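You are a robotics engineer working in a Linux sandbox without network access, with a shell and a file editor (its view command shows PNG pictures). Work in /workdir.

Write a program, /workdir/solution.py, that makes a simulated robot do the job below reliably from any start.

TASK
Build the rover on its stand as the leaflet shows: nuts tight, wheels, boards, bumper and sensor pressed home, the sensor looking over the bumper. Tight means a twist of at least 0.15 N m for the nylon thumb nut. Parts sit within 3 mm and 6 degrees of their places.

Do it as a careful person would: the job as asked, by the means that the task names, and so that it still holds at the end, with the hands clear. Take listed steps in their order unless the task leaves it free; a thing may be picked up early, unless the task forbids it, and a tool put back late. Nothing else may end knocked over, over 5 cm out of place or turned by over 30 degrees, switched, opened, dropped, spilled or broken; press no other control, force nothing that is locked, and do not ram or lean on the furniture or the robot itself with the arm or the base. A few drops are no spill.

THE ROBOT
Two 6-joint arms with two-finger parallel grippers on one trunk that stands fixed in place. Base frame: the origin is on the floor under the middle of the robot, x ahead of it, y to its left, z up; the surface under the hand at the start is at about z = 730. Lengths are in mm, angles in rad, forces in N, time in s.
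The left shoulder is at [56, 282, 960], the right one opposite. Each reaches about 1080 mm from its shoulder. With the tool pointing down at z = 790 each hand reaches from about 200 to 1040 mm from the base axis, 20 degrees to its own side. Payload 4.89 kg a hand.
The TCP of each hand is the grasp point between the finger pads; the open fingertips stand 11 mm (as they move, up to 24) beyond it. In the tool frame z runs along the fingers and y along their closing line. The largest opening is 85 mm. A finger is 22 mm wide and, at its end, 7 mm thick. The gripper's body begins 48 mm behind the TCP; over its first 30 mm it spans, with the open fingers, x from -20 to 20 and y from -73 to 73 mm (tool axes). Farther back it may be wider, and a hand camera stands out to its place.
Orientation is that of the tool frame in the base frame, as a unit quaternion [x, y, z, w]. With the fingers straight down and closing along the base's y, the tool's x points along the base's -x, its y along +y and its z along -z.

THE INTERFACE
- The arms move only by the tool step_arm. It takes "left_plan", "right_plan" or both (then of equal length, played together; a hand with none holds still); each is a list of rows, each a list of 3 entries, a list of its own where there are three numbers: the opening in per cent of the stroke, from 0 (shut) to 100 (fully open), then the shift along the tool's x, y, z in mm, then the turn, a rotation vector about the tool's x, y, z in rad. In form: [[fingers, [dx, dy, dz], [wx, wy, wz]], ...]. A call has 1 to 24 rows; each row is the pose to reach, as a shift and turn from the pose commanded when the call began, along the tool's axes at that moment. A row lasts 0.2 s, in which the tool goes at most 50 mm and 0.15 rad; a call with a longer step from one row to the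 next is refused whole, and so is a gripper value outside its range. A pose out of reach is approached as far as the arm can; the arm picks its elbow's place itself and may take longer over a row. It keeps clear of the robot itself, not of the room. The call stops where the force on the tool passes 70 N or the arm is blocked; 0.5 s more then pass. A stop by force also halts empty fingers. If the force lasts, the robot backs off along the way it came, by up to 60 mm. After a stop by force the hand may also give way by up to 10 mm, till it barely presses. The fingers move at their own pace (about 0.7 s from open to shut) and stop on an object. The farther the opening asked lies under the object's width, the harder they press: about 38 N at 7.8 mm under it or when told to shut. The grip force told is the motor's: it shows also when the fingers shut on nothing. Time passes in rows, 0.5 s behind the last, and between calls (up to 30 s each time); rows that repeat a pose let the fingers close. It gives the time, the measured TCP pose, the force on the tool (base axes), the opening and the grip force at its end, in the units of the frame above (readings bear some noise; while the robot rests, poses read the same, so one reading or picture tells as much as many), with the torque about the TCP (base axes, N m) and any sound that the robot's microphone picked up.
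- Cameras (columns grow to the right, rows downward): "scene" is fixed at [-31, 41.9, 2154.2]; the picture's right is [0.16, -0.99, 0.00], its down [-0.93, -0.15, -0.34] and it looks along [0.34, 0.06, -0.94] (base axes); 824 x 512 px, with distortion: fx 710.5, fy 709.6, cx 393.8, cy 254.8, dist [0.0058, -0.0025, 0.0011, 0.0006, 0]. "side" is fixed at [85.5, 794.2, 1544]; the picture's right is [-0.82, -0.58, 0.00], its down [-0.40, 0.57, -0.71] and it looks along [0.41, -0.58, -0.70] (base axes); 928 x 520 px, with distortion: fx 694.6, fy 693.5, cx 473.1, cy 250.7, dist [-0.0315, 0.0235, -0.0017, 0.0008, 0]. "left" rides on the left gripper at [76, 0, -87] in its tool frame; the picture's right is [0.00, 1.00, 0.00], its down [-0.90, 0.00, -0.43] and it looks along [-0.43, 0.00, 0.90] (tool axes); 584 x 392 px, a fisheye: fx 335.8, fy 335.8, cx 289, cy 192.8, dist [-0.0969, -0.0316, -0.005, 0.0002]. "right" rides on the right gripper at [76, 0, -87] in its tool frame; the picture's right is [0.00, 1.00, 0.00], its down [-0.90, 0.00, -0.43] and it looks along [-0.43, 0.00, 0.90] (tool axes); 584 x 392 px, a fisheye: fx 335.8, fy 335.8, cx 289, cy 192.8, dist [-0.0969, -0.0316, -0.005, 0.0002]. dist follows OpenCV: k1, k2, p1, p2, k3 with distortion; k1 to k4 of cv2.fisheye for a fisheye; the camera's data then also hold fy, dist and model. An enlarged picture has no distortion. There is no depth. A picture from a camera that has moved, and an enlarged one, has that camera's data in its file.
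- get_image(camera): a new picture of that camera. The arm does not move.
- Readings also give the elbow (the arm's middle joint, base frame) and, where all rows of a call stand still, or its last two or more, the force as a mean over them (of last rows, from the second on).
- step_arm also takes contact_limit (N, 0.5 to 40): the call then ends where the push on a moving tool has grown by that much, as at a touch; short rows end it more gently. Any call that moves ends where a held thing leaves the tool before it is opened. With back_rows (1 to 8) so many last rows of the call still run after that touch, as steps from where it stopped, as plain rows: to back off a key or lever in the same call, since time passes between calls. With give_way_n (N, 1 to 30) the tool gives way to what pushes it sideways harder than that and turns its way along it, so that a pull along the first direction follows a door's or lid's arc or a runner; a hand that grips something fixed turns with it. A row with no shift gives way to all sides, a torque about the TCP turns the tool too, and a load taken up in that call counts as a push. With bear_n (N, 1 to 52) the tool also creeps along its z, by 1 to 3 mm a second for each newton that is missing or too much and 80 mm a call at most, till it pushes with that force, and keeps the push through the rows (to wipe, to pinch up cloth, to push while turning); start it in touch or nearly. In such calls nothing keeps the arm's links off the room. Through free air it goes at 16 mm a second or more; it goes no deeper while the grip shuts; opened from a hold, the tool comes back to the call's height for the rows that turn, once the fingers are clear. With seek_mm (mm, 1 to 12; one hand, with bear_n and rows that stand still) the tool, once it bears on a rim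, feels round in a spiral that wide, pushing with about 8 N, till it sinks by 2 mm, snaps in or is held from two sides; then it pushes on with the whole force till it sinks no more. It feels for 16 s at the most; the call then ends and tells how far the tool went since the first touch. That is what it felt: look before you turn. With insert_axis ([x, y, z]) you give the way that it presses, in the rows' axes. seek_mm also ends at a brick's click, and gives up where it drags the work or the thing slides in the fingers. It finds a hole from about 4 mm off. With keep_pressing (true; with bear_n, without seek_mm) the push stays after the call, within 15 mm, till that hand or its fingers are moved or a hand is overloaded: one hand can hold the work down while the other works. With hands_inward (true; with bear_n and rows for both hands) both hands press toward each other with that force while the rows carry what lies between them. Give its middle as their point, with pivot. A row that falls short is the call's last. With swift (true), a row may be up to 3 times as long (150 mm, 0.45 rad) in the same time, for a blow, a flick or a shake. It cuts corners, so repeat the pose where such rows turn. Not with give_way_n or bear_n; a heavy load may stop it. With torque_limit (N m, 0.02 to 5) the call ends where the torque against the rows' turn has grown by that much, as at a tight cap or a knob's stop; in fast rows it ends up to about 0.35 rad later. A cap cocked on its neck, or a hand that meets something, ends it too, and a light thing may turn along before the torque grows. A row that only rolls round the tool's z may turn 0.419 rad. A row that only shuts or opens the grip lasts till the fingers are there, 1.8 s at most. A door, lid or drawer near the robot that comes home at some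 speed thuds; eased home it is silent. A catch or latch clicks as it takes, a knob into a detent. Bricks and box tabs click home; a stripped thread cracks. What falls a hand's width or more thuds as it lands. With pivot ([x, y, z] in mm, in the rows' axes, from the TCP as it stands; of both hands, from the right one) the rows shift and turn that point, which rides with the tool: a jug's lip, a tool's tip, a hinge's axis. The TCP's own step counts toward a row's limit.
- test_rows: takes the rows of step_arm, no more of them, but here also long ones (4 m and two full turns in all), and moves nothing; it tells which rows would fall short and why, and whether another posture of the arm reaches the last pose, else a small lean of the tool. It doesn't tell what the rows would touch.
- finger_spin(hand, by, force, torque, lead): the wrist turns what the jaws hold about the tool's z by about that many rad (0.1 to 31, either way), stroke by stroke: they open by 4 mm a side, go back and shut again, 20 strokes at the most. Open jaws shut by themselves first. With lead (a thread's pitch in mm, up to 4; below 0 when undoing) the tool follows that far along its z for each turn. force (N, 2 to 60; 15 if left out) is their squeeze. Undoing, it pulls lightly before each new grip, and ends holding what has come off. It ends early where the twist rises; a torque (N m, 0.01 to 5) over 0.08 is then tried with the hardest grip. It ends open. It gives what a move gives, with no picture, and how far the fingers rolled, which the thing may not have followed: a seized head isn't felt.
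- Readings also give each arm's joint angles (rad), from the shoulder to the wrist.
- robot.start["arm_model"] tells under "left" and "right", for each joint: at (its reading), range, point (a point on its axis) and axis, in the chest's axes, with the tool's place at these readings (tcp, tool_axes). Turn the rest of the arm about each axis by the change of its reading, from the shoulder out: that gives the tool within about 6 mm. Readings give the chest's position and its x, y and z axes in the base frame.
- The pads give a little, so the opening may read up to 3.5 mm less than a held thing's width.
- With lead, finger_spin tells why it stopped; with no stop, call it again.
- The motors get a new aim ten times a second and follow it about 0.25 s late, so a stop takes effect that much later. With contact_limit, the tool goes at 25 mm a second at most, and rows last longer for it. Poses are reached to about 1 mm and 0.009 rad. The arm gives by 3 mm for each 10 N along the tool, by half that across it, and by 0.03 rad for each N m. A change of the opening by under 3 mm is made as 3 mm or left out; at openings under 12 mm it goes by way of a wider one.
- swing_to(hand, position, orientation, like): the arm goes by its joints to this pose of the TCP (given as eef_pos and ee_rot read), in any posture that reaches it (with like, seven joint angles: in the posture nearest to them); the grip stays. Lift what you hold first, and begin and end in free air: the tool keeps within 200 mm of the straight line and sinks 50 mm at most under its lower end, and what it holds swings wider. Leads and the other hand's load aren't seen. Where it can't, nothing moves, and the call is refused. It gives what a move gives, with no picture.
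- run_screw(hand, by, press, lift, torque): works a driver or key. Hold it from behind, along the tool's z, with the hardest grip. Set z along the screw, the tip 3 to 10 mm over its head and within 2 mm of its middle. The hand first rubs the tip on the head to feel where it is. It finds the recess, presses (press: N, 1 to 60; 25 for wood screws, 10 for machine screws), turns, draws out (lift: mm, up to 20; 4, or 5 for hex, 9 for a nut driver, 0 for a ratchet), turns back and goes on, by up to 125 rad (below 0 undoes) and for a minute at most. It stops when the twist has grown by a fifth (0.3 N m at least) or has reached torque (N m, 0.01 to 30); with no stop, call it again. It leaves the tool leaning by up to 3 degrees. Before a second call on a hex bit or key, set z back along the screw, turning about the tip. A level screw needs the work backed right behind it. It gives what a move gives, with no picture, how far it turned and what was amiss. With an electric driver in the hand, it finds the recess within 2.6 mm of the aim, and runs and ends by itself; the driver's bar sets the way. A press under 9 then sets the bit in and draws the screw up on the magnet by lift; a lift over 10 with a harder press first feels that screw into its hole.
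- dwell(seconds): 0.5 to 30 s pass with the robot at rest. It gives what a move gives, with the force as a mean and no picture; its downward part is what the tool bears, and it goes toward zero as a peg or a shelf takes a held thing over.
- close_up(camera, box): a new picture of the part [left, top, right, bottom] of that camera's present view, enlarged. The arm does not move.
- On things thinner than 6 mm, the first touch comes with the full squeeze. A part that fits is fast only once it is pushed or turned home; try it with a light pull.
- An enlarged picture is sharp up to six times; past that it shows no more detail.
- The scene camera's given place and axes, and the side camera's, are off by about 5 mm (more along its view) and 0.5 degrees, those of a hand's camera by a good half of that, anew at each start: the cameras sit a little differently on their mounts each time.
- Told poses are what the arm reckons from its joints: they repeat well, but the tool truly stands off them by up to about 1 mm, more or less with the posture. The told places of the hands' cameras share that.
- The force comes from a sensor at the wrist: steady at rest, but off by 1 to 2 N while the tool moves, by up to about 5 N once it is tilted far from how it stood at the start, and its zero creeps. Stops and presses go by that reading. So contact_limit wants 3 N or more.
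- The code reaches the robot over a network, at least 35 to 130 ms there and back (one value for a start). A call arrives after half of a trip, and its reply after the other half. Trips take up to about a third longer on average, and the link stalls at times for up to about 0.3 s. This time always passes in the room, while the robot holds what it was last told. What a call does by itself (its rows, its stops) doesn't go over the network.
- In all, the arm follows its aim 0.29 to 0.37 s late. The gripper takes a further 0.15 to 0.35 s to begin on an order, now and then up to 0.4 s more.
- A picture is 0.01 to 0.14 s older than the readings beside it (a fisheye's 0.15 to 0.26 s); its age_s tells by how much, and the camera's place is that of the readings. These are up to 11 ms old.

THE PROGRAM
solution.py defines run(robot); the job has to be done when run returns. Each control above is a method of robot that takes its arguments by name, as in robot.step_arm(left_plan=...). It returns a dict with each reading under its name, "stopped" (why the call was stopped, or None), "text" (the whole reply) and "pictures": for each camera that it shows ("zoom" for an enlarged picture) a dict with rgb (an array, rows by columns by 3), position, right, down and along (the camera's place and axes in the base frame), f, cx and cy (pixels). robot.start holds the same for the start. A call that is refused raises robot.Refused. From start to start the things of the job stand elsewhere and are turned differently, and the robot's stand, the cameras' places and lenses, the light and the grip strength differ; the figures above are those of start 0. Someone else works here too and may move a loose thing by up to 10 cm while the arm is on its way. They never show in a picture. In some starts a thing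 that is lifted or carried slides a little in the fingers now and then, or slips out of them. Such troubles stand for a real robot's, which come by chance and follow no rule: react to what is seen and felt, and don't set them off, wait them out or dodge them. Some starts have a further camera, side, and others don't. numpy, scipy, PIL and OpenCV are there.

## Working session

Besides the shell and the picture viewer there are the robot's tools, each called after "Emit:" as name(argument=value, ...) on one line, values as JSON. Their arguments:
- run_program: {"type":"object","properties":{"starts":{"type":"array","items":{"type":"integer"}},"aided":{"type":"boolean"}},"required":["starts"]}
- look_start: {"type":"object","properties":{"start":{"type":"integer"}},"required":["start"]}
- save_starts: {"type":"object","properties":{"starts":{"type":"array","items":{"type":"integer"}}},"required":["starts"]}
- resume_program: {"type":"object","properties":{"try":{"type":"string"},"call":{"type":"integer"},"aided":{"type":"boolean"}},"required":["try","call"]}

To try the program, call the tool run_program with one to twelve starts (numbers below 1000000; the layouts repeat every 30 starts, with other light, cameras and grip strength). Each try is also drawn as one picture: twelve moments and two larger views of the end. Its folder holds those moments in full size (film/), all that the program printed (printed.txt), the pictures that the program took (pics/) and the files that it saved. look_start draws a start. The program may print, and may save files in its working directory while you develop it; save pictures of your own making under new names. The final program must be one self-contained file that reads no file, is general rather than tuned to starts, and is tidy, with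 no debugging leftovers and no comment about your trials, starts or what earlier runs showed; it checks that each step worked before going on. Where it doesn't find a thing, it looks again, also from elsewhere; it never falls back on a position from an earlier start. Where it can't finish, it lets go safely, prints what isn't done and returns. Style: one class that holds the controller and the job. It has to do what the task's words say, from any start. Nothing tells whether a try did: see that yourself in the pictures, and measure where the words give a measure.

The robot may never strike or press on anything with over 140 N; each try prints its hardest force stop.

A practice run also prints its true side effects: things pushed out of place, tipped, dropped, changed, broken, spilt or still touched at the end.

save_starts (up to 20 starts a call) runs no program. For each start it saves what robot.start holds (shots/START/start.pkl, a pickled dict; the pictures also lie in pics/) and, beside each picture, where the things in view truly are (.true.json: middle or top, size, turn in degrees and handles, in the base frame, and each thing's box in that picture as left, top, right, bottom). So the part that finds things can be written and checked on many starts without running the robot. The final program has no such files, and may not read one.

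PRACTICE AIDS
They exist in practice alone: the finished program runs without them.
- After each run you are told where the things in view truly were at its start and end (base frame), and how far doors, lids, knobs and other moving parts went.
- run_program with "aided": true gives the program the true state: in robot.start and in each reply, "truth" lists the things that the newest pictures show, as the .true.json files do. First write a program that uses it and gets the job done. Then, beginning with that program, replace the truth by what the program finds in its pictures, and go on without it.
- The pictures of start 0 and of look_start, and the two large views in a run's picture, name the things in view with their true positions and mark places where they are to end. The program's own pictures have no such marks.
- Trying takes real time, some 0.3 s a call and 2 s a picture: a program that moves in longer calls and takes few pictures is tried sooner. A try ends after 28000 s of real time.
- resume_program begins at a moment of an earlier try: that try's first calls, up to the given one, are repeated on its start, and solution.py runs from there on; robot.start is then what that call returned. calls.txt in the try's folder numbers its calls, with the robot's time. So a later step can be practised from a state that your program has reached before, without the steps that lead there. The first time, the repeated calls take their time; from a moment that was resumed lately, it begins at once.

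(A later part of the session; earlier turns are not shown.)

```bash
cd /workdir; cat src/e_arm.py src/f_grasp.py src/g_arms.py
```

```text
# ---------------------------------------------------------------- arm, gripper and hand camera

SIDES = {"left": 1, "right": -1}
DOWN = np.diag([-1.0, 1.0, -1.0])
SHOULDER = np.array([60.0, 420.0, 960.0])
UPPER_ARM, FOREARM, WRIST_ASIDE, WRIST_LINK, HAND_LENGTH = 425.0, 392.2, 134.0, 100.0, 242.0
JOINT_LIMITS = np.array([(-2.9, 2.9), (-1.6, 1.9), (0.3, 2.7), (-1.1, 4.7), (0.35, 2.8), (-2.98, 2.98)])
STROKE, LEAST_GAP = 85.2, 2.0


def posture(side, poses):
    """For tool poses: how far the joints stay from their limits (rad), the wrist's roll and its joints' places."""
    mirror = np.array([1, SIDES[side], 1])
    x, z = poses[:, :3, 0] * mirror, poses[:, :3, 2] * mirror
    wrist = poses[:, :3, 3] * mirror - HAND_LENGTH * z - SHOULDER
    out = np.hypot(wrist[:, 0], wrist[:, 1])
    heading = np.arctan2(wrist[:, 1], wrist[:, 0]) + np.arcsin(WRIST_ASIDE / np.maximum(out, 200))
    ahead = np.c_[np.cos(heading), np.sin(heading), 0 * out]
    aside = np.cross(EZ, ahead)
    pitch = np.arctan2(-z[:, 2], -np.sum(z * ahead, 1))
    link = np.sin(pitch)[:, None] * ahead - np.cos(pitch)[:, None] * EZ
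    knuckle = wrist - WRIST_LINK * link
    far, high = np.sum(knuckle * ahead, 1), knuckle[:, 2]
    bend = np.clip((far ** 2 + high ** 2 - UPPER_ARM ** 2 - FOREARM ** 2) / (2 * UPPER_ARM * FOREARM), -1, 1)
    elbow = np.arccos(bend)
    lean = np.arctan2(far, high) - np.arctan2(FOREARM * np.sin(elbow), UPPER_ARM + FOREARM * bend)
    roll = np.arctan2(np.sum(np.cross(link, x) * z, 1), -np.sum(link * x, 1))
    angles = np.c_[-heading, lean, elbow, lean + elbow + pitch - np.pi / 2, np.arccos(-np.sum(z * aside, 1)), roll]
    margin = np.c_[angles - JOINT_LIMITS[:, 0], JOINT_LIMITS[:, 1] - angles, (out - 270) / 200,
                   (wrist[:, 0] - 150) / 200].min(1)
    places = np.stack([wrist, knuckle, knuckle + WRIST_ASIDE * aside], 1) + SHOULDER
    return Record(margin=margin, roll=roll * SIDES[side], places=places * mirror)


def route(side, start, end, shares):
    """Poses along a straight move, the wrist rolling the way that stays inside its range."""
    swing = Rotation.from_matrix(aligning(start[:3, 2], end[:3, 2])).as_rotvec()
    swung = Rotation.from_rotvec(swing).as_matrix() @ start[:3, :3]
    roll = math.atan2(end[:3, 0] @ swung[:, 1], end[:3, 0] @ swung[:, 0])
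    first, last = posture(side, np.array([start, end])).roll
    roll += 2 * np.pi * round((first - last - roll) / (2 * np.pi))
    shares = np.asarray(shares, float)[:, None]
    poses = np.tile(np.eye(4), (len(shares), 1, 1))
    poses[:, :3, :3] = (Rotation.from_rotvec(shares * swing).as_matrix() @ start[:3, :3]
                        @ Rotation.from_rotvec(shares * roll * EZ).as_matrix())
    poses[:, :3, 3] = start[:3, 3] + shares * (end[:3, 3] - start[:3, 3])
    return poses, np.hypot(np.linalg.norm(swing), roll)


def fingertip(opening):
    """How far the fingertips stand beyond the TCP."""
    return math.sqrt(57.5 ** 2 - (37 - (STROKE - opening) / 2) ** 2) - 33


def finger_prisms(opening, gap=0.0, more=0.0):
    """The two fingers' ends in the tool frame: the room they sweep in opening by `gap` a side, grown by `more`."""
    tip, inner, outer = fingertip(opening) + more, opening / 2 - more, opening / 2 + gap + more
    prisms = []
    for s in (1, -1):
        back = np.array([(inner + 2, tip - 7), (outer + 11, tip - 7), (outer + 13.5, tip - 12),
                         (outer + 13.5, tip - 40), (inner + 2, tip - 40)])
        prisms += [block("black", span(11 + more), (s * inner, s * (outer + 6.7)), (tip - 39, tip), 5, 1),
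                   prism("black", back * (s, 1), span(7 + more), 0)]
    return prisms


def palm_prisms(opening):
    """The rest of the hand in the tool frame: links, body and camera."""
    tip, half = fingertip(opening), opening / 2
    prisms = [block("black", span(33), span(42), (-102, -58), 20), disc("black", (0, 0), 40, (-200, -100)),
              block("black", (-56, -35), span(18), (-122, -83)), block("black", (64, 100), span(20), (-118, -82)),
              block("black", (35, 70), span(10), (-135, -105))]
    for s in (1, -1):
        knuckle = [(half, tip - 38), (half + 14, tip - 38), (half + 32, tip - 48), (half + 32, tip - 57), (half, tip - 52)]
        inner = [(half - 1, tip - 40), (half + 13, tip - 40), (22, -94), (4, -90)]
        outer = [(half + 18, tip - 50), (half + 32, tip - 50), (0.28 * half + 58, -105), (0.28 * half + 40, -105)]
        prisms += [prism("black", np.array(outline) * (s, 1), span(wide), 0)
                   for outline, wide in ((knuckle, 14), (inner, 20), (outer, 14))]
    return prisms


@functools.cache
def gripper(opening):
    """The hand as a solid that hides things from its camera."""
    return solid(finger_prisms(opening, more=0.8) + palm_prisms(opening), 100)


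@functools.cache
def gripper_points(opening):
    """Points on the fingers, closely spaced, and on the rest of the hand."""
    fingers, palm = surface(finger_prisms(opening, LEAST_GAP), 3), surface(palm_prisms(opening + 2 * LEAST_GAP), 11)
    return fingers.astype(np.float32), palm.astype(np.float32)


def lens_pixel(lens, direction):
    """Where a direction in a fisheye camera's own axes shows in its picture."""
    off = math.atan2(math.hypot(*direction[:2]), direction[2])
    radius = off * np.polyval(np.r_[lens["dist"][::-1], 1], off ** 2)
    return np.array([lens["cx"], lens["cy"]]) + lens["f"] * radius * direction[:2] / (math.hypot(*direction[:2]) + 1e-9)


def camera_pose(picture):
    axes = np.column_stack([picture["right"], picture["down"], picture["along"]])
    return frame(picture["position"], Rotation.from_matrix(axes).as_matrix())
# ---------------------------------------------------------------- grasps and room for the hand

MAP_CORNER, MAP_SIZE = np.array([200, -800]), np.array([950, 1600])
STEEPEST = 62.0


def insecurity(held, aside, tip, mass):
    """How poor a hold is, from the points of the face that the pads cover (mm, across and along the fingers)."""
    middle = held.mean(0)
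    spread = np.sqrt(held.var(0).sum())
    bite = tip - held[:, 1].min()
    return (0.5 * np.log(250 / min(len(held), 250)) + 0.5 * np.log(8 / min(spread, 8)) + np.log(7 / min(bite, 7))
            + np.linalg.norm((middle - mass) * [1, 0.3]) / 20 + abs(middle[0] - aside) / 15)


def grasps(part):
    """All fair ways to hold a kind of part: tool poses in its frame, widths, and how insecure each is."""
    if part.grasps is None:
        skin, found = surface(part.body.prisms, 2), []
        for way, ((axis, *limits), degrees) in enumerate(itertools.product(part.holds, range(0, 360, 15))):
            low, high = np.array(limits).T
            middle, width, y = (low + high) / 2, high[axis] - low[axis], np.eye(3)[axis]
            z = turn(y, degrees) @ np.roll(y, 1)
            axes = np.column_stack([np.cross(y, z), y, z])
            grid = [[0] if i == axis else np.linspace(-half, half, int(2 * half) + 1)
                    for i, half in enumerate(high - middle)]
            face, mass = np.array(list(itertools.product(*grid))) @ axes[:, ::2], (part.body.middle - middle) @ axes[:, ::2]
            body = (skin - middle) @ axes
            for aside in [0] if part.round else (0, -5, 5, -10, 10, -17, 17, -25, 25):
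                off = np.abs(body[:, 0] - aside)
                under = face[np.abs(face[:, 0] - aside) < 10]
                if len(under) < 20:
                    continue
                deepest = min(body[(off < 12.5) & (np.abs(body[:, 1]) > width / 2 + 1), 2].min(initial=np.inf) - 1,
                              body[off < 22, 2].min() + 36, under[:, 1].max() + 8)
                for tip in np.arange(under[:, 1].min() + 2.5, deepest, 1.5):
                    held = under[under[:, 1] < tip - 0.4]
                    if len(held) > 15:
                        tool = frame(middle + axes @ [aside, 0, tip - fingertip(width)], axes)
                        cost = insecurity(held, aside, tip, mass) + width / 150
                        found += [(tool, width, cost, 2 * way), (tool @ frame(axes=turn(EZ, 180)), width, cost, 2 * way + 1)]
        tools, widths, costs, ways = map(np.array, zip(*found))
        fair = costs < costs.min() + (3.5 if part is BUMPER else 1.5)
        part.grasps = Record(tools=tools[fair], widths=widths[fair], costs=costs[fair] - costs.min(), ways=ways[fair])
    return part.grasps


def shortlist(part, awkwardness):
    """A few of the possible grasps from each direction: the best one and two that reach less deep or less straight."""
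    options = grasps(part)
    order = np.argsort(options.costs + awkwardness)[:np.isfinite(awkwardness).sum()]
    groups = [order[options.ways[order] == way] for way in np.unique(options.ways[order])]
    return np.unique([group[int(share * len(group))] for group in groups for share in (0, 0.2, 0.6)]).astype(int)


def raise_map(heights, body, pose):
    """Enter a body's top into a map of heights, one cell a millimetre."""
    corners = place(pose, body.hull)
    low = np.clip(np.floor(corners[:, :2].min(0)).astype(int) - MAP_CORNER, 0, MAP_SIZE - 1)
    high = np.clip(np.ceil(corners[:, :2].max(0)).astype(int) - MAP_CORNER, 0, MAP_SIZE - 1) + 1
    cells = np.stack(np.meshgrid(*map(np.arange, low, high), [0], indexing="ij"), -1).reshape(-1, 3)
    eye, back = np.r_[corners[:, :2].mean(0), 5e4], inverse(pose)
    points = cells + np.r_[MAP_CORNER, corners[:, 2].mean()]
    reach = cast(body, place(back, eye), place(back, points))[0]
    top = eye[2] + (points[:, 2] - eye[2]) * reach
    patch = heights[low[0]:high[0], low[1]:high[1]]
    patch[:] = np.maximum(patch, top.reshape(patch.shape))


def widened(heights, by):
    shape = cv2.MORPH_ELLIPSE if 1 < by < 10 else cv2.MORPH_RECT
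    return cv2.dilate(heights, cv2.getStructuringElement(shape, (2 * by + 1, 2 * by + 1)))


def headroom(heights, points):
    """For each set of points, the least height of any of them over the map."""
    cells = np.clip((points[..., :2] - (MAP_CORNER - 0.5).astype(np.float32)).astype(np.int32), 0, MAP_SIZE - 1)
    return (points[..., 2] - heights[cells[..., 0], cells[..., 1]]).min(-1)


def cloud_headroom(heights, tools, cloud):
    """The headroom of points of the tool frame, at each tool pose."""
    chunks = np.array_split(tools.astype(np.float32), len(tools) // 100 + 1)
    return np.concatenate([headroom(heights, cloud @ c[:, :3, :3].transpose(0, 2, 1) + c[:, None, :3, 3])
                           for c in chunks])


def strain(side, relief, tools, widths):
    """How awkward each tool pose is (infinite if it can't be taken), and the room beside the fingers there."""
    reach = posture(side, tools)
    costs = np.where((reach.margin > 0) & (tools[:, 2, 2] < -np.cos(np.radians(STEEPEST))),
                     2.5 * np.maximum(0, 0.4 - reach.margin), np.inf)
    costs[headroom(relief[60], reach.places) < 65] = np.inf
    rooms = np.zeros(len(tools))
    for width in np.unique(widths):
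        fingers, palm = gripper_points(round(width))
        left = np.flatnonzero(np.isfinite(costs) & (widths == width))
        left = left[cloud_headroom(relief[1], tools[left], fingers[fingers[:, 2] > fingertip(width) - 1]) > 1]
        left = left[cloud_headroom(relief[8], tools[left], palm) > 6]
        for room, above in ((1, 1.0), (2, 1.5), (4, 2.0)):
            left = left[cloud_headroom(relief[room], tools[left], fingers) > above]
            rooms[left] = room
    return costs + np.array([np.inf, 1.0, 0.35, 0, 0])[rooms.astype(int)], rooms


def way_up(tool):
    """The direction nearest to the vertical in which open fingers slide past what is between them."""
    return unit(EZ - tool[2, 1] * tool[:3, 1])


def untwisted(part, pose, like):
    """The pose of a round part, turned about its own axis to come nearest to another pose."""
    return frame(pose[:3, 3], aligning(like[:3, 2], pose[:3, 2]) @ like[:3, :3]) if part.round else pose
# ---------------------------------------------------------------- the job

SEEN, TABLE_RIM = 0.45, 60
LOOK_HEIGHT, HOVER, TOUCH_DENT = 400.0, 40.0, 0.3


class Trouble(Exception):
    """Something didn't go as planned; the step may be tried again."""


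def thing_at(part, pose):
    return Record(part=part, pose=pose, match=0.0, fitted=False, views=[])


def slot(part, host, origin, depth, lean, axes=np.eye(3), early=0.0):
    """A place on the rover, in the frame of the part that takes it.

    The part goes in against that frame's z, `depth` mm deep; the hand may lean by `lean` degrees from that way.
    Where the fingers can't follow all the way, they let go `early` mm before it is home.
    """
    return Record(part=part, host=host, pose=frame(origin, axes), depth=depth, lean=lean, early=early, thing=None)


def leaflet_steps(chassis):
    """The places of the parts, step by step as the leaflet shows them."""
    base = Record(thing=chassis)
    motors = [slot(MOTOR, base, (43 * s, 36 * t, 11), 10, 46, np.column_stack([s * EX, -s * t * EZ, t * EY]))
              for s in (1, -1) for t in (1, -1)]
    deck = slot(DECK, base, (0, 0, 26.3), 11.7, 16)
    servo = slot(SERVO, deck, (40, 0, 0), 13, 31, turn(EZ, -90))
    return [[slot(BATTERY, base, (0, 0, 0), 6.2, 31)],
            motors,
            [slot(WHEEL, motor, (21, 0, 24), 8.7, 46) for motor in motors],
            [deck],
            [slot(NUT, deck, (72 * s, 0, 0), 9.2, 1) for s in (1, -1)],
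            [slot(CONTROLLER, deck, (-4, 0, 0), 8.2, 16, turn(EZ, 90))],
            [slot(RECEIVER, deck, (-47, 31, 0), 8.2, 16, turn(EZ, 180))],
            [slot(DRIVER, deck, (-45, -30, 0), 8.2, 16, turn(EZ, 180))],
            [servo],
            [slot(SENSOR, servo, (0, 0, 27.6), 7.1, 31, turn(EZ, 90))],
            [slot(BUMPER, base, (97, 0, 0), 9, 31, early=9.2)]]


def goal_of(spot):
    return spot.host.thing.pose @ spot.pose


def push_of(spot):
    return -spot.host.thing.pose[:3, 2]


class RoverBuilder:
    """Drives the two arms and their cameras, and builds the rover."""

    def __init__(self, robot):
        self.robot, self.told = robot, dict(robot.start)
        self.hands, self.things, self.bench, self.maps = {}, [], None, {}
        for side in SIDES:
            hand = Record(side=side, lens=robot.start["pictures"][side], offset=np.zeros(3), eye=np.eye(4),
                          gain=np.ones(3, np.float32), fingers=100.0, load=None, grip=None)
            hand.aim = self.tool(hand)
            hand.mount = inverse(hand.aim) @ camera_pose(hand.lens)
            self.hands[side] = hand

    # ------------------------------------------------------------ moving the arms

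    def tool(self, hand):
        axes = Rotation.from_quat(self.told[hand.side + "_ee_rot"]).as_matrix()
        return frame(self.told[hand.side + "_eef_pos"] + hand.offset, axes)

    def opening(self, hand):
        return self.told[hand.side + "_opening"]

    def play(self, hand, poses, **options):
        """One call that takes the tool through these poses; gives why it was stopped, if it was."""
        rows = [[hand.fingers, step[:3, 3].tolist(), Rotation.from_matrix(step[:3, :3]).as_rotvec().tolist()]
                for step in inverse(hand.aim) @ np.array(poses)]
        reply = self.robot.step_arm(**{hand.side + "_plan": rows}, **options)
        self.told.update(reply)
        astray = apart(poses[-1], self.tool(hand)) > np.array([5, 3])
        hand.aim = self.tool(hand) if reply["stopped"] or "bear_n" in options or astray.any() else poses[-1]
        if reply["stopped"] or astray.any() and "bear_n" not in options: trace("STOP", str(reply["stopped"])[:110], np.array(apart(poses[-1], self.tool(hand))))  #dev
        return reply["stopped"]

    def glide(self, hand, target, stride=46.0, **options):
        """A straight move that starts and ends gently; gives why it was stopped, if it was."""
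        start = hand.aim
        rows = max(apart(start, target)[0] / stride, route(hand.side, start, target, [1])[1] / 0.135)
        legs = int(rows // 19) + 1
        count = int(np.ceil(rows / legs)) + 2 + (rows > 0.3)
        pace = np.minimum(3, np.minimum(np.arange(count), np.arange(count)[::-1]) + 1)
        for leg in range(legs):
            stopped = self.play(hand, route(hand.side, start, target, (leg + np.cumsum(pace) / pace.sum()) / legs)[0],
                                **options)
            if stopped:
                return stopped
        return None

    def move(self, hand, *targets, **options):
        for target in targets:
            if max(apart(hand.aim, target)) > 0.05:
                stopped = self.glide(hand, target, **options)
                if stopped:
                    raise Trouble(f"the {hand.side} arm was stopped ({stopped})")

    def settle(self, hand):
        """Wait till the arm is at rest."""
        self.told.update(self.robot.dwell(seconds=0.5))
        if np.any(apart(hand.aim, self.tool(hand)) > np.array([1.2, 0.7])):
            trace("resync", np.round(apart(hand.aim, self.tool(hand)), 2))  #dev
            hand.aim = self.tool(hand)

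    def set_fingers(self, hand, opening):
        hand.fingers = float(np.clip(100 * opening / STROKE, 0, 100))
        self.play(hand, [hand.aim] * 2)

    def lift_needed(self, hand, path):
        """How far a path of tool poses has to be raised to pass well over everything."""
        relief = self.relief()
        cloud = np.vstack([*gripper_points(round(self.opening(hand))), *gripper_points(round(hand.fingers * STROKE / 100))])
        if hand.load:
            cloud = np.vstack([cloud, place(hand.grip, surface(hand.load.part.body.prisms, 6))])
        return max(12 - cloud_headroom(relief[8], path, cloud[::2].astype(np.float32)).min(),
                   70 - headroom(relief[60], posture(hand.side, path).places).min())

    def travel(self, hand, target):
        """Take the hand to a pose over all that stands on the table, with the other arm out of the way."""
        def through(*poses):
            return np.vstack([route(hand.side, a, b, np.linspace(0, 1, 25 + int(apart(a, b)[0] / 10)))[0]
                              for a, b in zip(poses, poses[1:])])

        def raised(pose, z):
            return shifted(pose, EZ * max(0, z - pose[2, 3]))

        for other in self.hands.values():
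            if other is not hand:
                self.park(other)
        between = frame((hand.aim[:3, 3] + target[:3, 3]) / 2, DOWN)
        for stops in ([hand.aim, target], [hand.aim, between, target]):
            if self.lift_needed(hand, through(*stops)) > 0:
                height = self.lift_needed(hand, through(*[shifted(p, -EZ * p[2, 3]) for p in stops]))
                stops = [hand.aim] + [raised(p, height) for p in stops] + [target]
            if posture(hand.side, through(*stops)).margin.min() > -0.05:
                break
        self.move(hand, *stops[1:])

    def park(self, hand):
        """Draw an arm back to its own side."""
        rest = frame((430, 480 * SIDES[hand.side], TABLE + LOOK_HEIGHT), DOWN)
        if apart(hand.aim, rest)[0] > 20:
            height = max(hand.aim[2, 3], TABLE + 200)
            if self.bench is not None:
                path = route(hand.side, hand.aim, rest, np.linspace(0, 1, 80))[0]
                path[:, 2, 3] = 0
                height = max(hand.aim[2, 3], self.lift_needed(hand, path))
            self.move(hand, shifted(hand.aim, EZ * (height - hand.aim[2, 3])),
                      shifted(rest, EZ * max(0, height - rest[2, 3])), rest)
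```

```bash
cd /workdir; cat src/h_look.py src/i_scan.py src/j_plan.py
```

```text
    # ------------------------------------------------------------ looking

    def look(self, hand, point, half):
        """An enlarged picture from the hand's camera, `half` mm to each side of a point."""
        tool = self.tool(hand)
        local = place(inverse(tool @ hand.eye @ hand.mount), point)
        left, right = (lens_pixel(hand.lens, (local + EX * side * half) / local[2]) for side in (-1, 1))
        rows, columns = hand.lens["rgb"].shape[:2]
        row = int(np.clip((left[1] + right[1]) / 2, 8, rows - 8))
        box = [int(np.clip(left[0], 0, columns - 40)), row - 8, int(np.clip(right[0], 40, columns)), row + 8]
        picture = self.robot.close_up(camera=hand.side, box=box)["pictures"]["zoom"]
        view = Record(rgb=picture["rgb"], f=picture["f"], centre=np.array([picture["cx"], picture["cy"]]), tool=tool,
                      pose=tool @ hand.eye @ inverse(tool) @ shifted(camera_pose(picture), hand.offset),
                      smooth=cv2.GaussianBlur(picture["rgb"], (0, 0), 0.8).astype(np.float32),
                      own=[(gripper(round(self.opening(hand))), tool)], gain=hand.gain)
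        view.shades = shade_of(view)
        return view

    def go_to_see(self, hand, point, toward, distance, yaws=range(0, 360, 30)):
        """Bring the camera to look at a point from this direction, or from as near to it as there is room."""
        clear_of_fingers = turn(EY, -12) @ EZ
        for farther, upright in ((0, 0), (50, 0), (0, 1), (80, 1), (200, 4)):
            way = unit(unit(toward) + upright * EZ)
            axes = [aligning(axes @ clear_of_fingers, -way) @ axes for axes in (turn(EZ, a) @ DOWN for a in yaws)]
            tools = np.array([frame(point + (distance + farther) * way - a @ hand.mount[:3, 3], a) for a in axes])
            costs = strain(hand.side, self.relief(), tools, np.full(len(tools), STROKE))[0]
            costs += [apart(tool, hand.aim)[1] / 200 + apart(tool, frame(axes=DOWN))[1] / 200 for tool in tools]
            for i in np.argsort(costs)[:min(4, np.isfinite(costs).sum())]:
                if self.lift_needed(hand, tools[i:i + 1]) < -10:
                    hand.fingers = hand.fingers if hand.load else 100.0
                    self.travel(hand, tools[i])
                    return self.settle(hand)
        raise Trouble(f"the {hand.side} camera can't be brought over {np.round(point)}")

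    def find_mat(self, hand, y):
        """A first guess at the chassis's pose, from the green mat seen from high up; None if it doesn't show whole."""
        self.move(hand, frame((600, y, TABLE + LOOK_HEIGHT + 20), DOWN))
        self.settle(hand)
        view = self.look(hand, place(self.tool(hand) @ hand.mount, (0, -120, 400)), 430)
        mask = cv2.morphologyEx(mat_pixels(view).astype(np.uint8), cv2.MORPH_OPEN, np.ones((5, 5)))
        _, labels, stats, _ = cv2.connectedComponentsWithStats(mask)
        areas = stats[1:, cv2.CC_STAT_AREA]
        pixels = np.argwhere(np.isin(labels, 1 + np.flatnonzero(areas > 0.2 * areas.max(initial=0))))[:, ::-1]
        if len(pixels) < 1000:
            return None
        points = on_level(view, pixels, TABLE + MAT_THICKNESS)[:, :2]
        middle, size, degrees = cv2.minAreaRect(points.astype(np.float32))
        trace("mat", np.round(middle), np.round(size), degrees)  #dev
        if np.any(np.abs(np.sort(size) - (MAT_HIGH - MAT_LOW)) > 45):
            return None
        yaw = (degrees + 90 * (size[0] > size[1]) + 90) % 180 + 90
        return frame((*middle, TABLE + MAT_THICKNESS + STAND_HEIGHT), turn(EZ, yaw)) @ frame((*-(MAT_LOW + MAT_HIGH) / 2, 0))

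    def adjust_camera(self, hand, views, pose, reaches, spread=FREE, height=None):
        """Correct the camera's mounting, and the views, so that all show the chassis at one pose; gives that pose."""
        sightings = [fit(CHASSIS.body, pose, [view], reaches, spread=spread) for view in views]
        shares = np.array([edge_share(CHASSIS.body, seen, [view]) for seen, view in zip(sightings, views)])
        if shares.max() < 0.4:
            raise Trouble("the chassis doesn't show where the mat has it")
        eye, pose = hand_eye([view.tool for view in views], sightings, (shares / shares.max()) ** 4, height)
        trace("cal", shares, show(np.eye(4), eye), pose[:3, 3], np.array([apart(pose, v.tool @ eye @ inverse(v.tool) @ s)[0] for v, s in zip(views, sightings)]))  #dev
        hand.eye = eye @ hand.eye
        for view in views:
            view.pose = view.tool @ eye @ inverse(view.tool) @ view.pose
        return pose

    def calibrate(self, hand):
        """Learn how the hand's camera sits, from views of the chassis and a touch on it; gives the chassis's pose."""
        side, body, views = SIDES[hand.side], CHASSIS.body, []
        for (x, y), distance, yaw in (((-0.2, 0.1), 340, 0), ((-0.1, -0.45), 270, 60), ((-0.3, 0.3), 260, 130),
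                                      ((-0.55, 0), 270, 0), ((0, 0.6), 270, -60), ((0.25, 0.1), 280, -130)):
            self.go_to_see(hand, self.bench[:3, 3], (x, side * y, 1), distance, side * (yaw + np.array([0, -20, 20])))
            views.append(self.look(hand, self.bench[:3, 3], 145))
        mat = np.vstack([view.smooth[mat_pixels(view)][::9] for view in views])
        hand.gain = (PAINTS["mat"][:3] / np.median(mat, 0)).astype(np.float32)
        starts = [fit(body, self.bench @ frame((x, y, 0)), views[:1], (5, 3, 2, 1), spread=LEVEL)
                  for x in (-9, 0, 9) for y in (-9, 0, 9)]
        pose = max(starts, key=lambda start: edge_share(body, start, views[:1]))
        for reaches in ((5, 4, 3, 2, 1.5, 1), (4, 3, 2, 1.5, 1), (2, 1.5, 1, 0.7)):
            pose = self.adjust_camera(hand, views, pose, reaches, LEVEL)
        pose = self.adjust_camera(hand, views, pose, (1.5, 1, 0.7, 0.5))

        tips = frame(pose[:3, 3] + EZ * fingertip(0), pose[:3, :3] @ turn(EZ, 180) @ DOWN)
        hand.fingers = 0.0
        self.travel(hand, shifted(tips, 50 * EZ))
        self.move(hand, shifted(tips, 5 * EZ))
        if not self.glide(hand, shifted(tips, -6 * EZ), 1.5, contact_limit=4):
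            raise Trouble("the fingers didn't meet the chassis")
        self.settle(hand)
        height = self.tool(hand)[2, 3] - fingertip(0) + TOUCH_DENT
        self.move(hand, shifted(tips, 50 * EZ))
        return self.adjust_camera(hand, views, pose, (0.7, 0.5), height=height)

    def sweep(self, hand, shift=(0, 0), toward=(-0.2, 0, 1)):
        """Pictures that cover the half of the mat on this hand's side, and the table around it."""
        views = []
        for y in (115, 345):
            middle = place(self.bench, ((MAT_LOW + MAT_HIGH)[0] / 2 + shift[0], -SIDES[hand.side] * (y + shift[1]), -STAND_HEIGHT))
            self.go_to_see(hand, middle, toward, 440, [0])
            views += [self.look(hand, middle + x * EX, 170) for x in (-100, 100)]
        return views

    def survey(self):
        """Find the chassis, calibrate both cameras on it, and find the loose parts."""
        left, right = self.hands["left"], self.hands["right"]
        for hand in (left, right):
            self.move(hand, shifted(hand.aim, EZ * (TABLE + LOOK_HEIGHT - hand.aim[2, 3])))
        self.park(right)
        for y in (20, -60, 100):
            self.bench = self.find_mat(left, y)
            if self.bench is not None:
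                break
        else:
            raise Trouble("the mat wasn't found")
        self.things = [thing_at(CHASSIS, self.bench)]
        self.things[0].fitted = True
        self.bench = self.things[0].pose = self.calibrate(left)
        views = self.sweep(left)
        right.offset = self.bench[:3, 3] - self.calibrate(right)[:3, 3]
        right.aim = shifted(right.aim, right.offset)
        self.scan(views + self.sweep(right))

    # ------------------------------------------------------------ keeping track of the loose parts

    def ground(self, points):
        """The height of the mat or the table under these points."""
        local = place(inverse(self.bench), points)[..., :2]
        on_mat = np.all((local > MAT_LOW) & (local < MAT_HIGH), -1)
        return self.bench[2, 3] - STAND_HEIGHT - MAT_THICKNESS * ~on_mat

    def bodies(self, but=None):
        """All that is known to stand on the table, as solids with their poses."""
        return [(LEAFLET, self.bench)] + [(t.part.body, t.pose) for t in self.things if t is not but]

    def relief(self, but=None):
        """Maps of the heights of all that stands on the table, widened by various margins."""
        bodies = self.bodies(but)
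        key = b"".join(pose.tobytes() for _, pose in bodies)
        if key not in self.maps:
            heights = np.full(MAP_SIZE, self.bench[2, 3] - STAND_HEIGHT - MAT_THICKNESS, np.float32)
            for body, pose in bodies + [(MAT, self.bench)]:
                raise_map(heights, body, pose)
            self.maps = dict(list(self.maps.items())[-1:])
            self.maps[key] = {by: widened(heights, by) for by in (0, 1, 2, 4, 8, 60)}
        return self.maps[key]

    def slopes_at(self, part, spot):
        """The directions in which a part at this spot may lean down from an edge of the mat."""
        local = place(inverse(self.bench), spot)
        return [sign * self.bench[:3, axis] for axis in (0, 1) for sign, edge in ((-1, MAT_LOW), (1, MAT_HIGH))
                if -9 < sign * (local[axis] - edge[axis]) < part.body.radius + 9]

    def attitudes(self, part, spot, any_way):
        """The ways a part may lie at a spot."""
        yaws = [turn(EZ, a) for a in np.arange(0, 360, 7.5)]
        slopes = self.slopes_at(part, spot)
        if part.round:
            ups = list(sphere(200)) if slopes or any_way else [yaw[:, 0] for yaw in yaws]
            return np.array([aligning(EZ, up) for up in [EZ, -EZ] + ups])
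        if any_way:
            return np.array([yaw @ aligning(up, EZ) for up in sphere(70) for yaw in yaws[::2]])
        return np.array([yaw @ rest for rest in part.rests for yaw in yaws]
                        + [turn(np.cross(EZ, slope), lean) @ yaw
                           for slope in slopes for lean in (14, 28, 42, 56) for yaw in yaws])

    def refit(self, thing, views, reaches=(2.5, 1.5, 1, 0.7)):
        """Fit a loose thing to the pictures, resting flat if it seems to; gives how well it matches."""
        part, others = thing.part, self.bodies(but=thing)
        pose = fit(part.body, thing.pose, views, reaches, others, (30, 30, 3, 0.1, 0.1, 1))
        options = [(match(part, pose, views, others), pose)]
        flat, lean = levelled(part, pose)
        if lean < 25 and lowest(part, flat) < self.bench[2, 3] - STAND_HEIGHT + 9:
            middle = place(flat, part.body.middle)
            sight = middle - views[0].pose[:3, 3]
            flat = shifted(flat, sight / sight[2] * (self.ground(middle) - lowest(part, flat)))
            flat = fit(part.body, flat, views, (1.5, 1, 0.7), others, RESTING)
            likelier = 0.03 if self.slopes_at(part, middle) else 0.1
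            options.append((match(part, flat, views, others) * (1 + likelier + 0.03 * (flat[2, 2] > 0.9)), flat))
        thing.match, thing.pose = max(options, key=lambda option: option[0])
        return thing.match

    def sightings(self, part, view, margin, any_way):
        """All parts of a kind that one picture shows on ground that is not yet accounted for."""
        rows, columns = np.indices(view.shades.shape)
        mat = self.bench[2, 3] - STAND_HEIGHT
        local = place(inverse(self.bench), on_level(view, np.dstack([columns, rows])[::4, ::4], mat))[..., :2]
        near = np.all((local > MAT_LOW - margin) & (local < MAT_HIGH + [TABLE_RIM, margin]), -1)
        allowed = cv2.resize(near.astype(np.uint8), view.shades.shape[::-1]) > 0
        allowed &= ~covered(view, [(body, pose) for body, pose in self.bodies() + view.own])
        found = []
        for pixel in seeds(part, view, allowed, view.f / (view.pose[2, 3] - mat)):
            spot = on_level(view, pixel, self.ground(on_level(view, pixel, mat + 10)))
            tries = [thing_at(part, pose) for pose in search(part, view, spot, self.attitudes(part, spot, any_way))]
            tries = [t for t in tries if in_view(view, place(t.pose, part.body.hull), 0).mean() > 0.85]
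            if tries:
                best = max(tries, key=lambda thing: self.refit(thing, [view]))
                if best.match > SEEN:
                    found.append(best)
        return found

    def missing(self, part):
        held = sum(hand.load is not None and hand.load.part is part for hand in self.hands.values())
        return part.count - held - sum(thing.part is part for thing in self.things)

    def scan(self, views, margin=110, tumbled=()):
        """Search the pictures for the parts whose places are not known; the `tumbled` ones may lie any way."""
        for part in LOOSE:
            if self.missing(part):
                found = [thing for view in views for thing in self.sightings(part, view, margin, part in tumbled)]
                for thing in sorted(found, key=lambda thing: -thing.match):
                    if self.missing(part) and not any(overlap(thing, other) for other in self.things):
                        self.things.append(thing)

    def forget(self, thing):
        self.things = [other for other in self.things if other is not thing]

    def knows(self, thing):
        return any(other is thing for other in self.things)

    def review(self, views):
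        """Check the loose things that these pictures should show, and seek those that aren't where they were."""
        for thing in [thing for thing in self.things if not thing.fitted]:
            points, others = place(thing.pose, thing.part.body.hull), self.bodies(but=thing)
            showing = [view for view in views if in_view(view, points).all()
                       and hidden(view, points, others + view.own).mean() < 0.3]
            if showing:
                check = thing_at(thing.part, thing.pose)
                self.forget(thing)
                if self.refit(check, showing[:1]) > 0.8 * SEEN:
                    if apart(check.pose, thing.pose)[0] > 3:
                        thing.pose, thing.views = check.pose, []
                    self.things.append(thing)
                else: trace("gone", thing.part.name, check.match)  #dev
        self.scan(views)

    def nearer_hand(self, point):
        return self.hands["left" if point[1] > self.bench[1, 3] else "right"]

    def inspect(self, thing, hand):
        """Look closely at a loose thing and at what lies around it; from two sides unless it plainly lies flat."""
        part, middle = thing.part, middle_of(thing)
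        self.go_to_see(hand, middle, (-0.25, 0, 1), 290)
        self.review([self.look(hand, middle, 150)])
        if not self.knows(thing):
            raise Trouble(f"the {part.name} has been moved")
        thing.views, middle = [], middle_of(thing)
        if part in (NUT, SERVO) or self.slopes_at(part, middle) or levelled(part, thing.pose)[1] > 2:
            across = thing.pose[:3, 1] if part is SERVO and abs(thing.pose[2, 1]) < 0.7 else EY
            for side in (1, -1):
                self.go_to_see(hand, middle, EZ - 0.1 * EX + 0.45 * side * unit(across * [1, 1, 0]), 210)
                thing.views.append(self.look(hand, middle, part.body.radius + 22))
            self.reconsider(thing)

    def reconsider(self, thing):
        """Fit a thing to its close views afresh, in each attitude that one of them suggests."""
        part, views, middle = thing.part, thing.views, middle_of(thing)
        self.forget(thing)
        spot = np.r_[middle[:2], self.ground(middle)]
        pivot = frame(part.body.middle)
        poses = [thing.pose] + [thing.pose @ pivot @ frame(axes=turn(axis, 180)) @ inverse(pivot) for axis in (EX, EZ)]
        for view in views:
            poses += search(part, view, on_level(view, project(view, middle), spot[2]), self.attitudes(part, spot, False), 3)
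        tries = [thing_at(part, pose) for pose in poses]
        best = max(tries, key=lambda guess: self.refit(guess, views, (4, 3, 2, 1.5, 1, 0.7, 0.5)))
        trace("reconsider", part.name, np.array([t.match for t in tries]), show(thing.pose, best.pose), "tilt", angle(best.pose[:3, 2], EZ))  #dev
        if best.match < SEEN:
            raise Trouble(f"what looked like the {part.name} is something else")
        thing.pose, thing.match = best.pose, best.match
        self.things.append(thing)

    def seek(self, part):
        """Go over the table again, each time from elsewhere, till a loose part of this kind is known."""
        for shift, toward, any_way in (((0, 0), (-0.2, 0, 1), False), ((40, 60), (-0.4, 0.25, 1), True),
                                       ((-20, -90), (0, -0.25, 1), True), ((20, 170), (-0.3, 0, 1), True)):
            for hand in sorted(self.hands.values(), key=lambda hand: -hand.aim[0, 3]):
                if self.loose(part):
                    return
                views = self.sweep(hand, shift, toward)
                self.review(views)
                if any_way and not self.loose(part):
                    self.scan(views, 300, [part])
        if not self.loose(part):
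            raise LookupError(f"the {part.name} is nowhere to be seen")

    def loose(self, part):
        return [thing for thing in self.things if thing.part is part and not thing.fitted]
    # ------------------------------------------------------------ choosing a hand and a grasp

    def holding(self, side, thing, poses, push=-EZ, lean=90.0, among=slice(None)):
        """For each grasp, the least awkward of these poses to hold a thing at: its cost, the pose, the fingers' room."""
        options, poses = grasps(thing.part), np.array(poses)
        tools = (poses[:, None] @ options.tools[among]).reshape(-1, 4, 4)
        leans = np.degrees(np.arccos(np.clip(tools[:, :3, 2] @ push, -1, 1)))
        costs, rooms, fair = np.full(len(tools), np.inf), np.zeros(len(tools)), leans < lean
        widths = np.tile(options.widths[among], len(poses))
        costs[fair], rooms[fair] = strain(side, self.relief(but=thing), tools[fair], widths[fair])
        costs += (leans / 50) ** 2 + np.maximum(0, SIDES[side] * (self.bench[1, 3] - tools[:, 1, 3])) / 500
        costs, rooms = costs.reshape(len(poses), -1), rooms.reshape(len(poses), -1)
        best = costs.argmin(0), np.arange(costs.shape[1])
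        return Record(costs=costs[best], poses=poses[best[0]], rooms=rooms[best])

    def fittings(self, thing, spots):
        """For each hand and each of these places, how the thing can be held there."""
        return [(side, spot, self.holding(side, thing, shifted(goal_of(spot), -spot.early * push_of(spot)) @ thing.part.turns,
                                          push_of(spot), spot.lean)) for side in SIDES for spot in spots]

    def transfer(self, side, thing, taking, leaving, spot=None, among=None):
        """The best way to take a thing from where it is to where it is wanted, in one hold."""
        options = grasps(thing.part)
        among = np.arange(len(options.costs)) if among is None else among
        costs = options.costs[among] + taking.costs[among] + leaving.costs
        i = costs.argmin()
        return Record(cost=costs[i], hand=self.hands[side], thing=thing, spot=spot, grasp=options.tools[among[i]],
                      width=options.widths[among[i]], start=taking.poses[among[i]], end=leaving.poses[i],
                      room=taking.rooms[among[i]], end_room=leaving.rooms[i])

    def free_spots(self, thing):
        """A few clear places on the mat, away from the rover, to put a thing down."""
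        cells = np.stack(np.meshgrid(*(np.arange(0, n, 4) for n in MAP_SIZE), [0], indexing="ij"), -1)[:, :, 0]
        mat = self.bench[2, 3] - STAND_HEIGHT
        points = cells + np.r_[MAP_CORNER, mat]
        x, y, _ = np.moveaxis(place(inverse(self.bench), points), 2, 0)
        clear = (np.abs(self.relief(but=thing)[2][::4, ::4] - mat) < 0.5) & ((np.abs(y) > 125) | (x > 125))
        room = 4 * cv2.distanceTransform(clear.astype(np.uint8), cv2.DIST_L2, 5)
        merit = np.where(room > 0.8 * thing.part.body.radius + 6,
                         np.minimum(room, 75) - np.abs(y) / 25 - np.maximum(0, -x) / 8, -np.inf)
        spots = []
        while len(spots) < 3 and np.isfinite(merit.max()):
            spots.append(points[np.unravel_index(merit.argmax(), merit.shape)])
            merit[np.linalg.norm(points - spots[-1], axis=2) < 90] = -np.inf
        return spots

    def shifting(self, thing, takings, fittings):
        """The best way to put a thing down elsewhere on the mat, with an eye to the holds that have to follow."""
        part, costs = thing.part, grasps(thing.part).costs
        ends = [frame(axes=turn(EZ, yaw) @ rest) for rest in part.rests for yaw in range(0, 360, 30)]
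        ends = [shifted(end, spot - np.r_[place(end, part.body.middle)[:2], lowest(part, end)])
                for spot in self.free_spots(thing) for end in ends]
        wanted = [EZ] if part is WHEEL else [goal_of(spot)[2, :3] for _, spot, _ in fittings]
        ready = [end for end in ends if min(angle(up, end[2, :3]) for up in wanted) < 10][:24:3]
        firsts, seconds = {}, []
        for side in SIDES if ready else ():
            firsts[side] = shortlist(part, takings[side].costs)
            for onward in (np.min([fitting.costs for other, _, fitting in fittings if other == side], 0),
                           self.holding(side, thing, ready).costs + 6):
                among = shortlist(part, onward)
                seconds.append((side, among, (costs + onward)[among]))
        best = Record(cost=np.inf)
        for end in ends:
            plan = min((self.transfer(side, thing, takings[side], self.holding(side, thing, [end], among=among), among=among)
                        for side, among in firsts.items() if len(among)), key=lambda plan: plan.cost, default=best)
            if plan.cost < best.cost:
                later = 20.0
                for side, among, onward in seconds:
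                    if onward.min(initial=np.inf) < min(later, best.cost - plan.cost):
                        later = min(later, np.min(onward + self.holding(side, thing, [end], among=among).costs))
                plan.cost += later
                best = min(best, plan, key=lambda plan: plan.cost)
        return best

    def plan(self, things, spots):
        """The best next move toward filling one of these places with one of these things."""
        plans, known = [], []
        for thing in things:
            fittings = self.fittings(thing, spots)
            takings = {side: self.holding(side, thing, thing.pose @ thing.part.turns) for side in SIDES}
            plans += [self.transfer(side, thing, takings[side], fitting, spot) for side, spot, fitting in fittings]
            known.append((thing, takings, fittings))
        if min(plan.cost for plan in plans) > 5.5:
            plans += [self.shifting(*entry) for entry in known]
        return min(plans, key=lambda plan: plan.cost)
```

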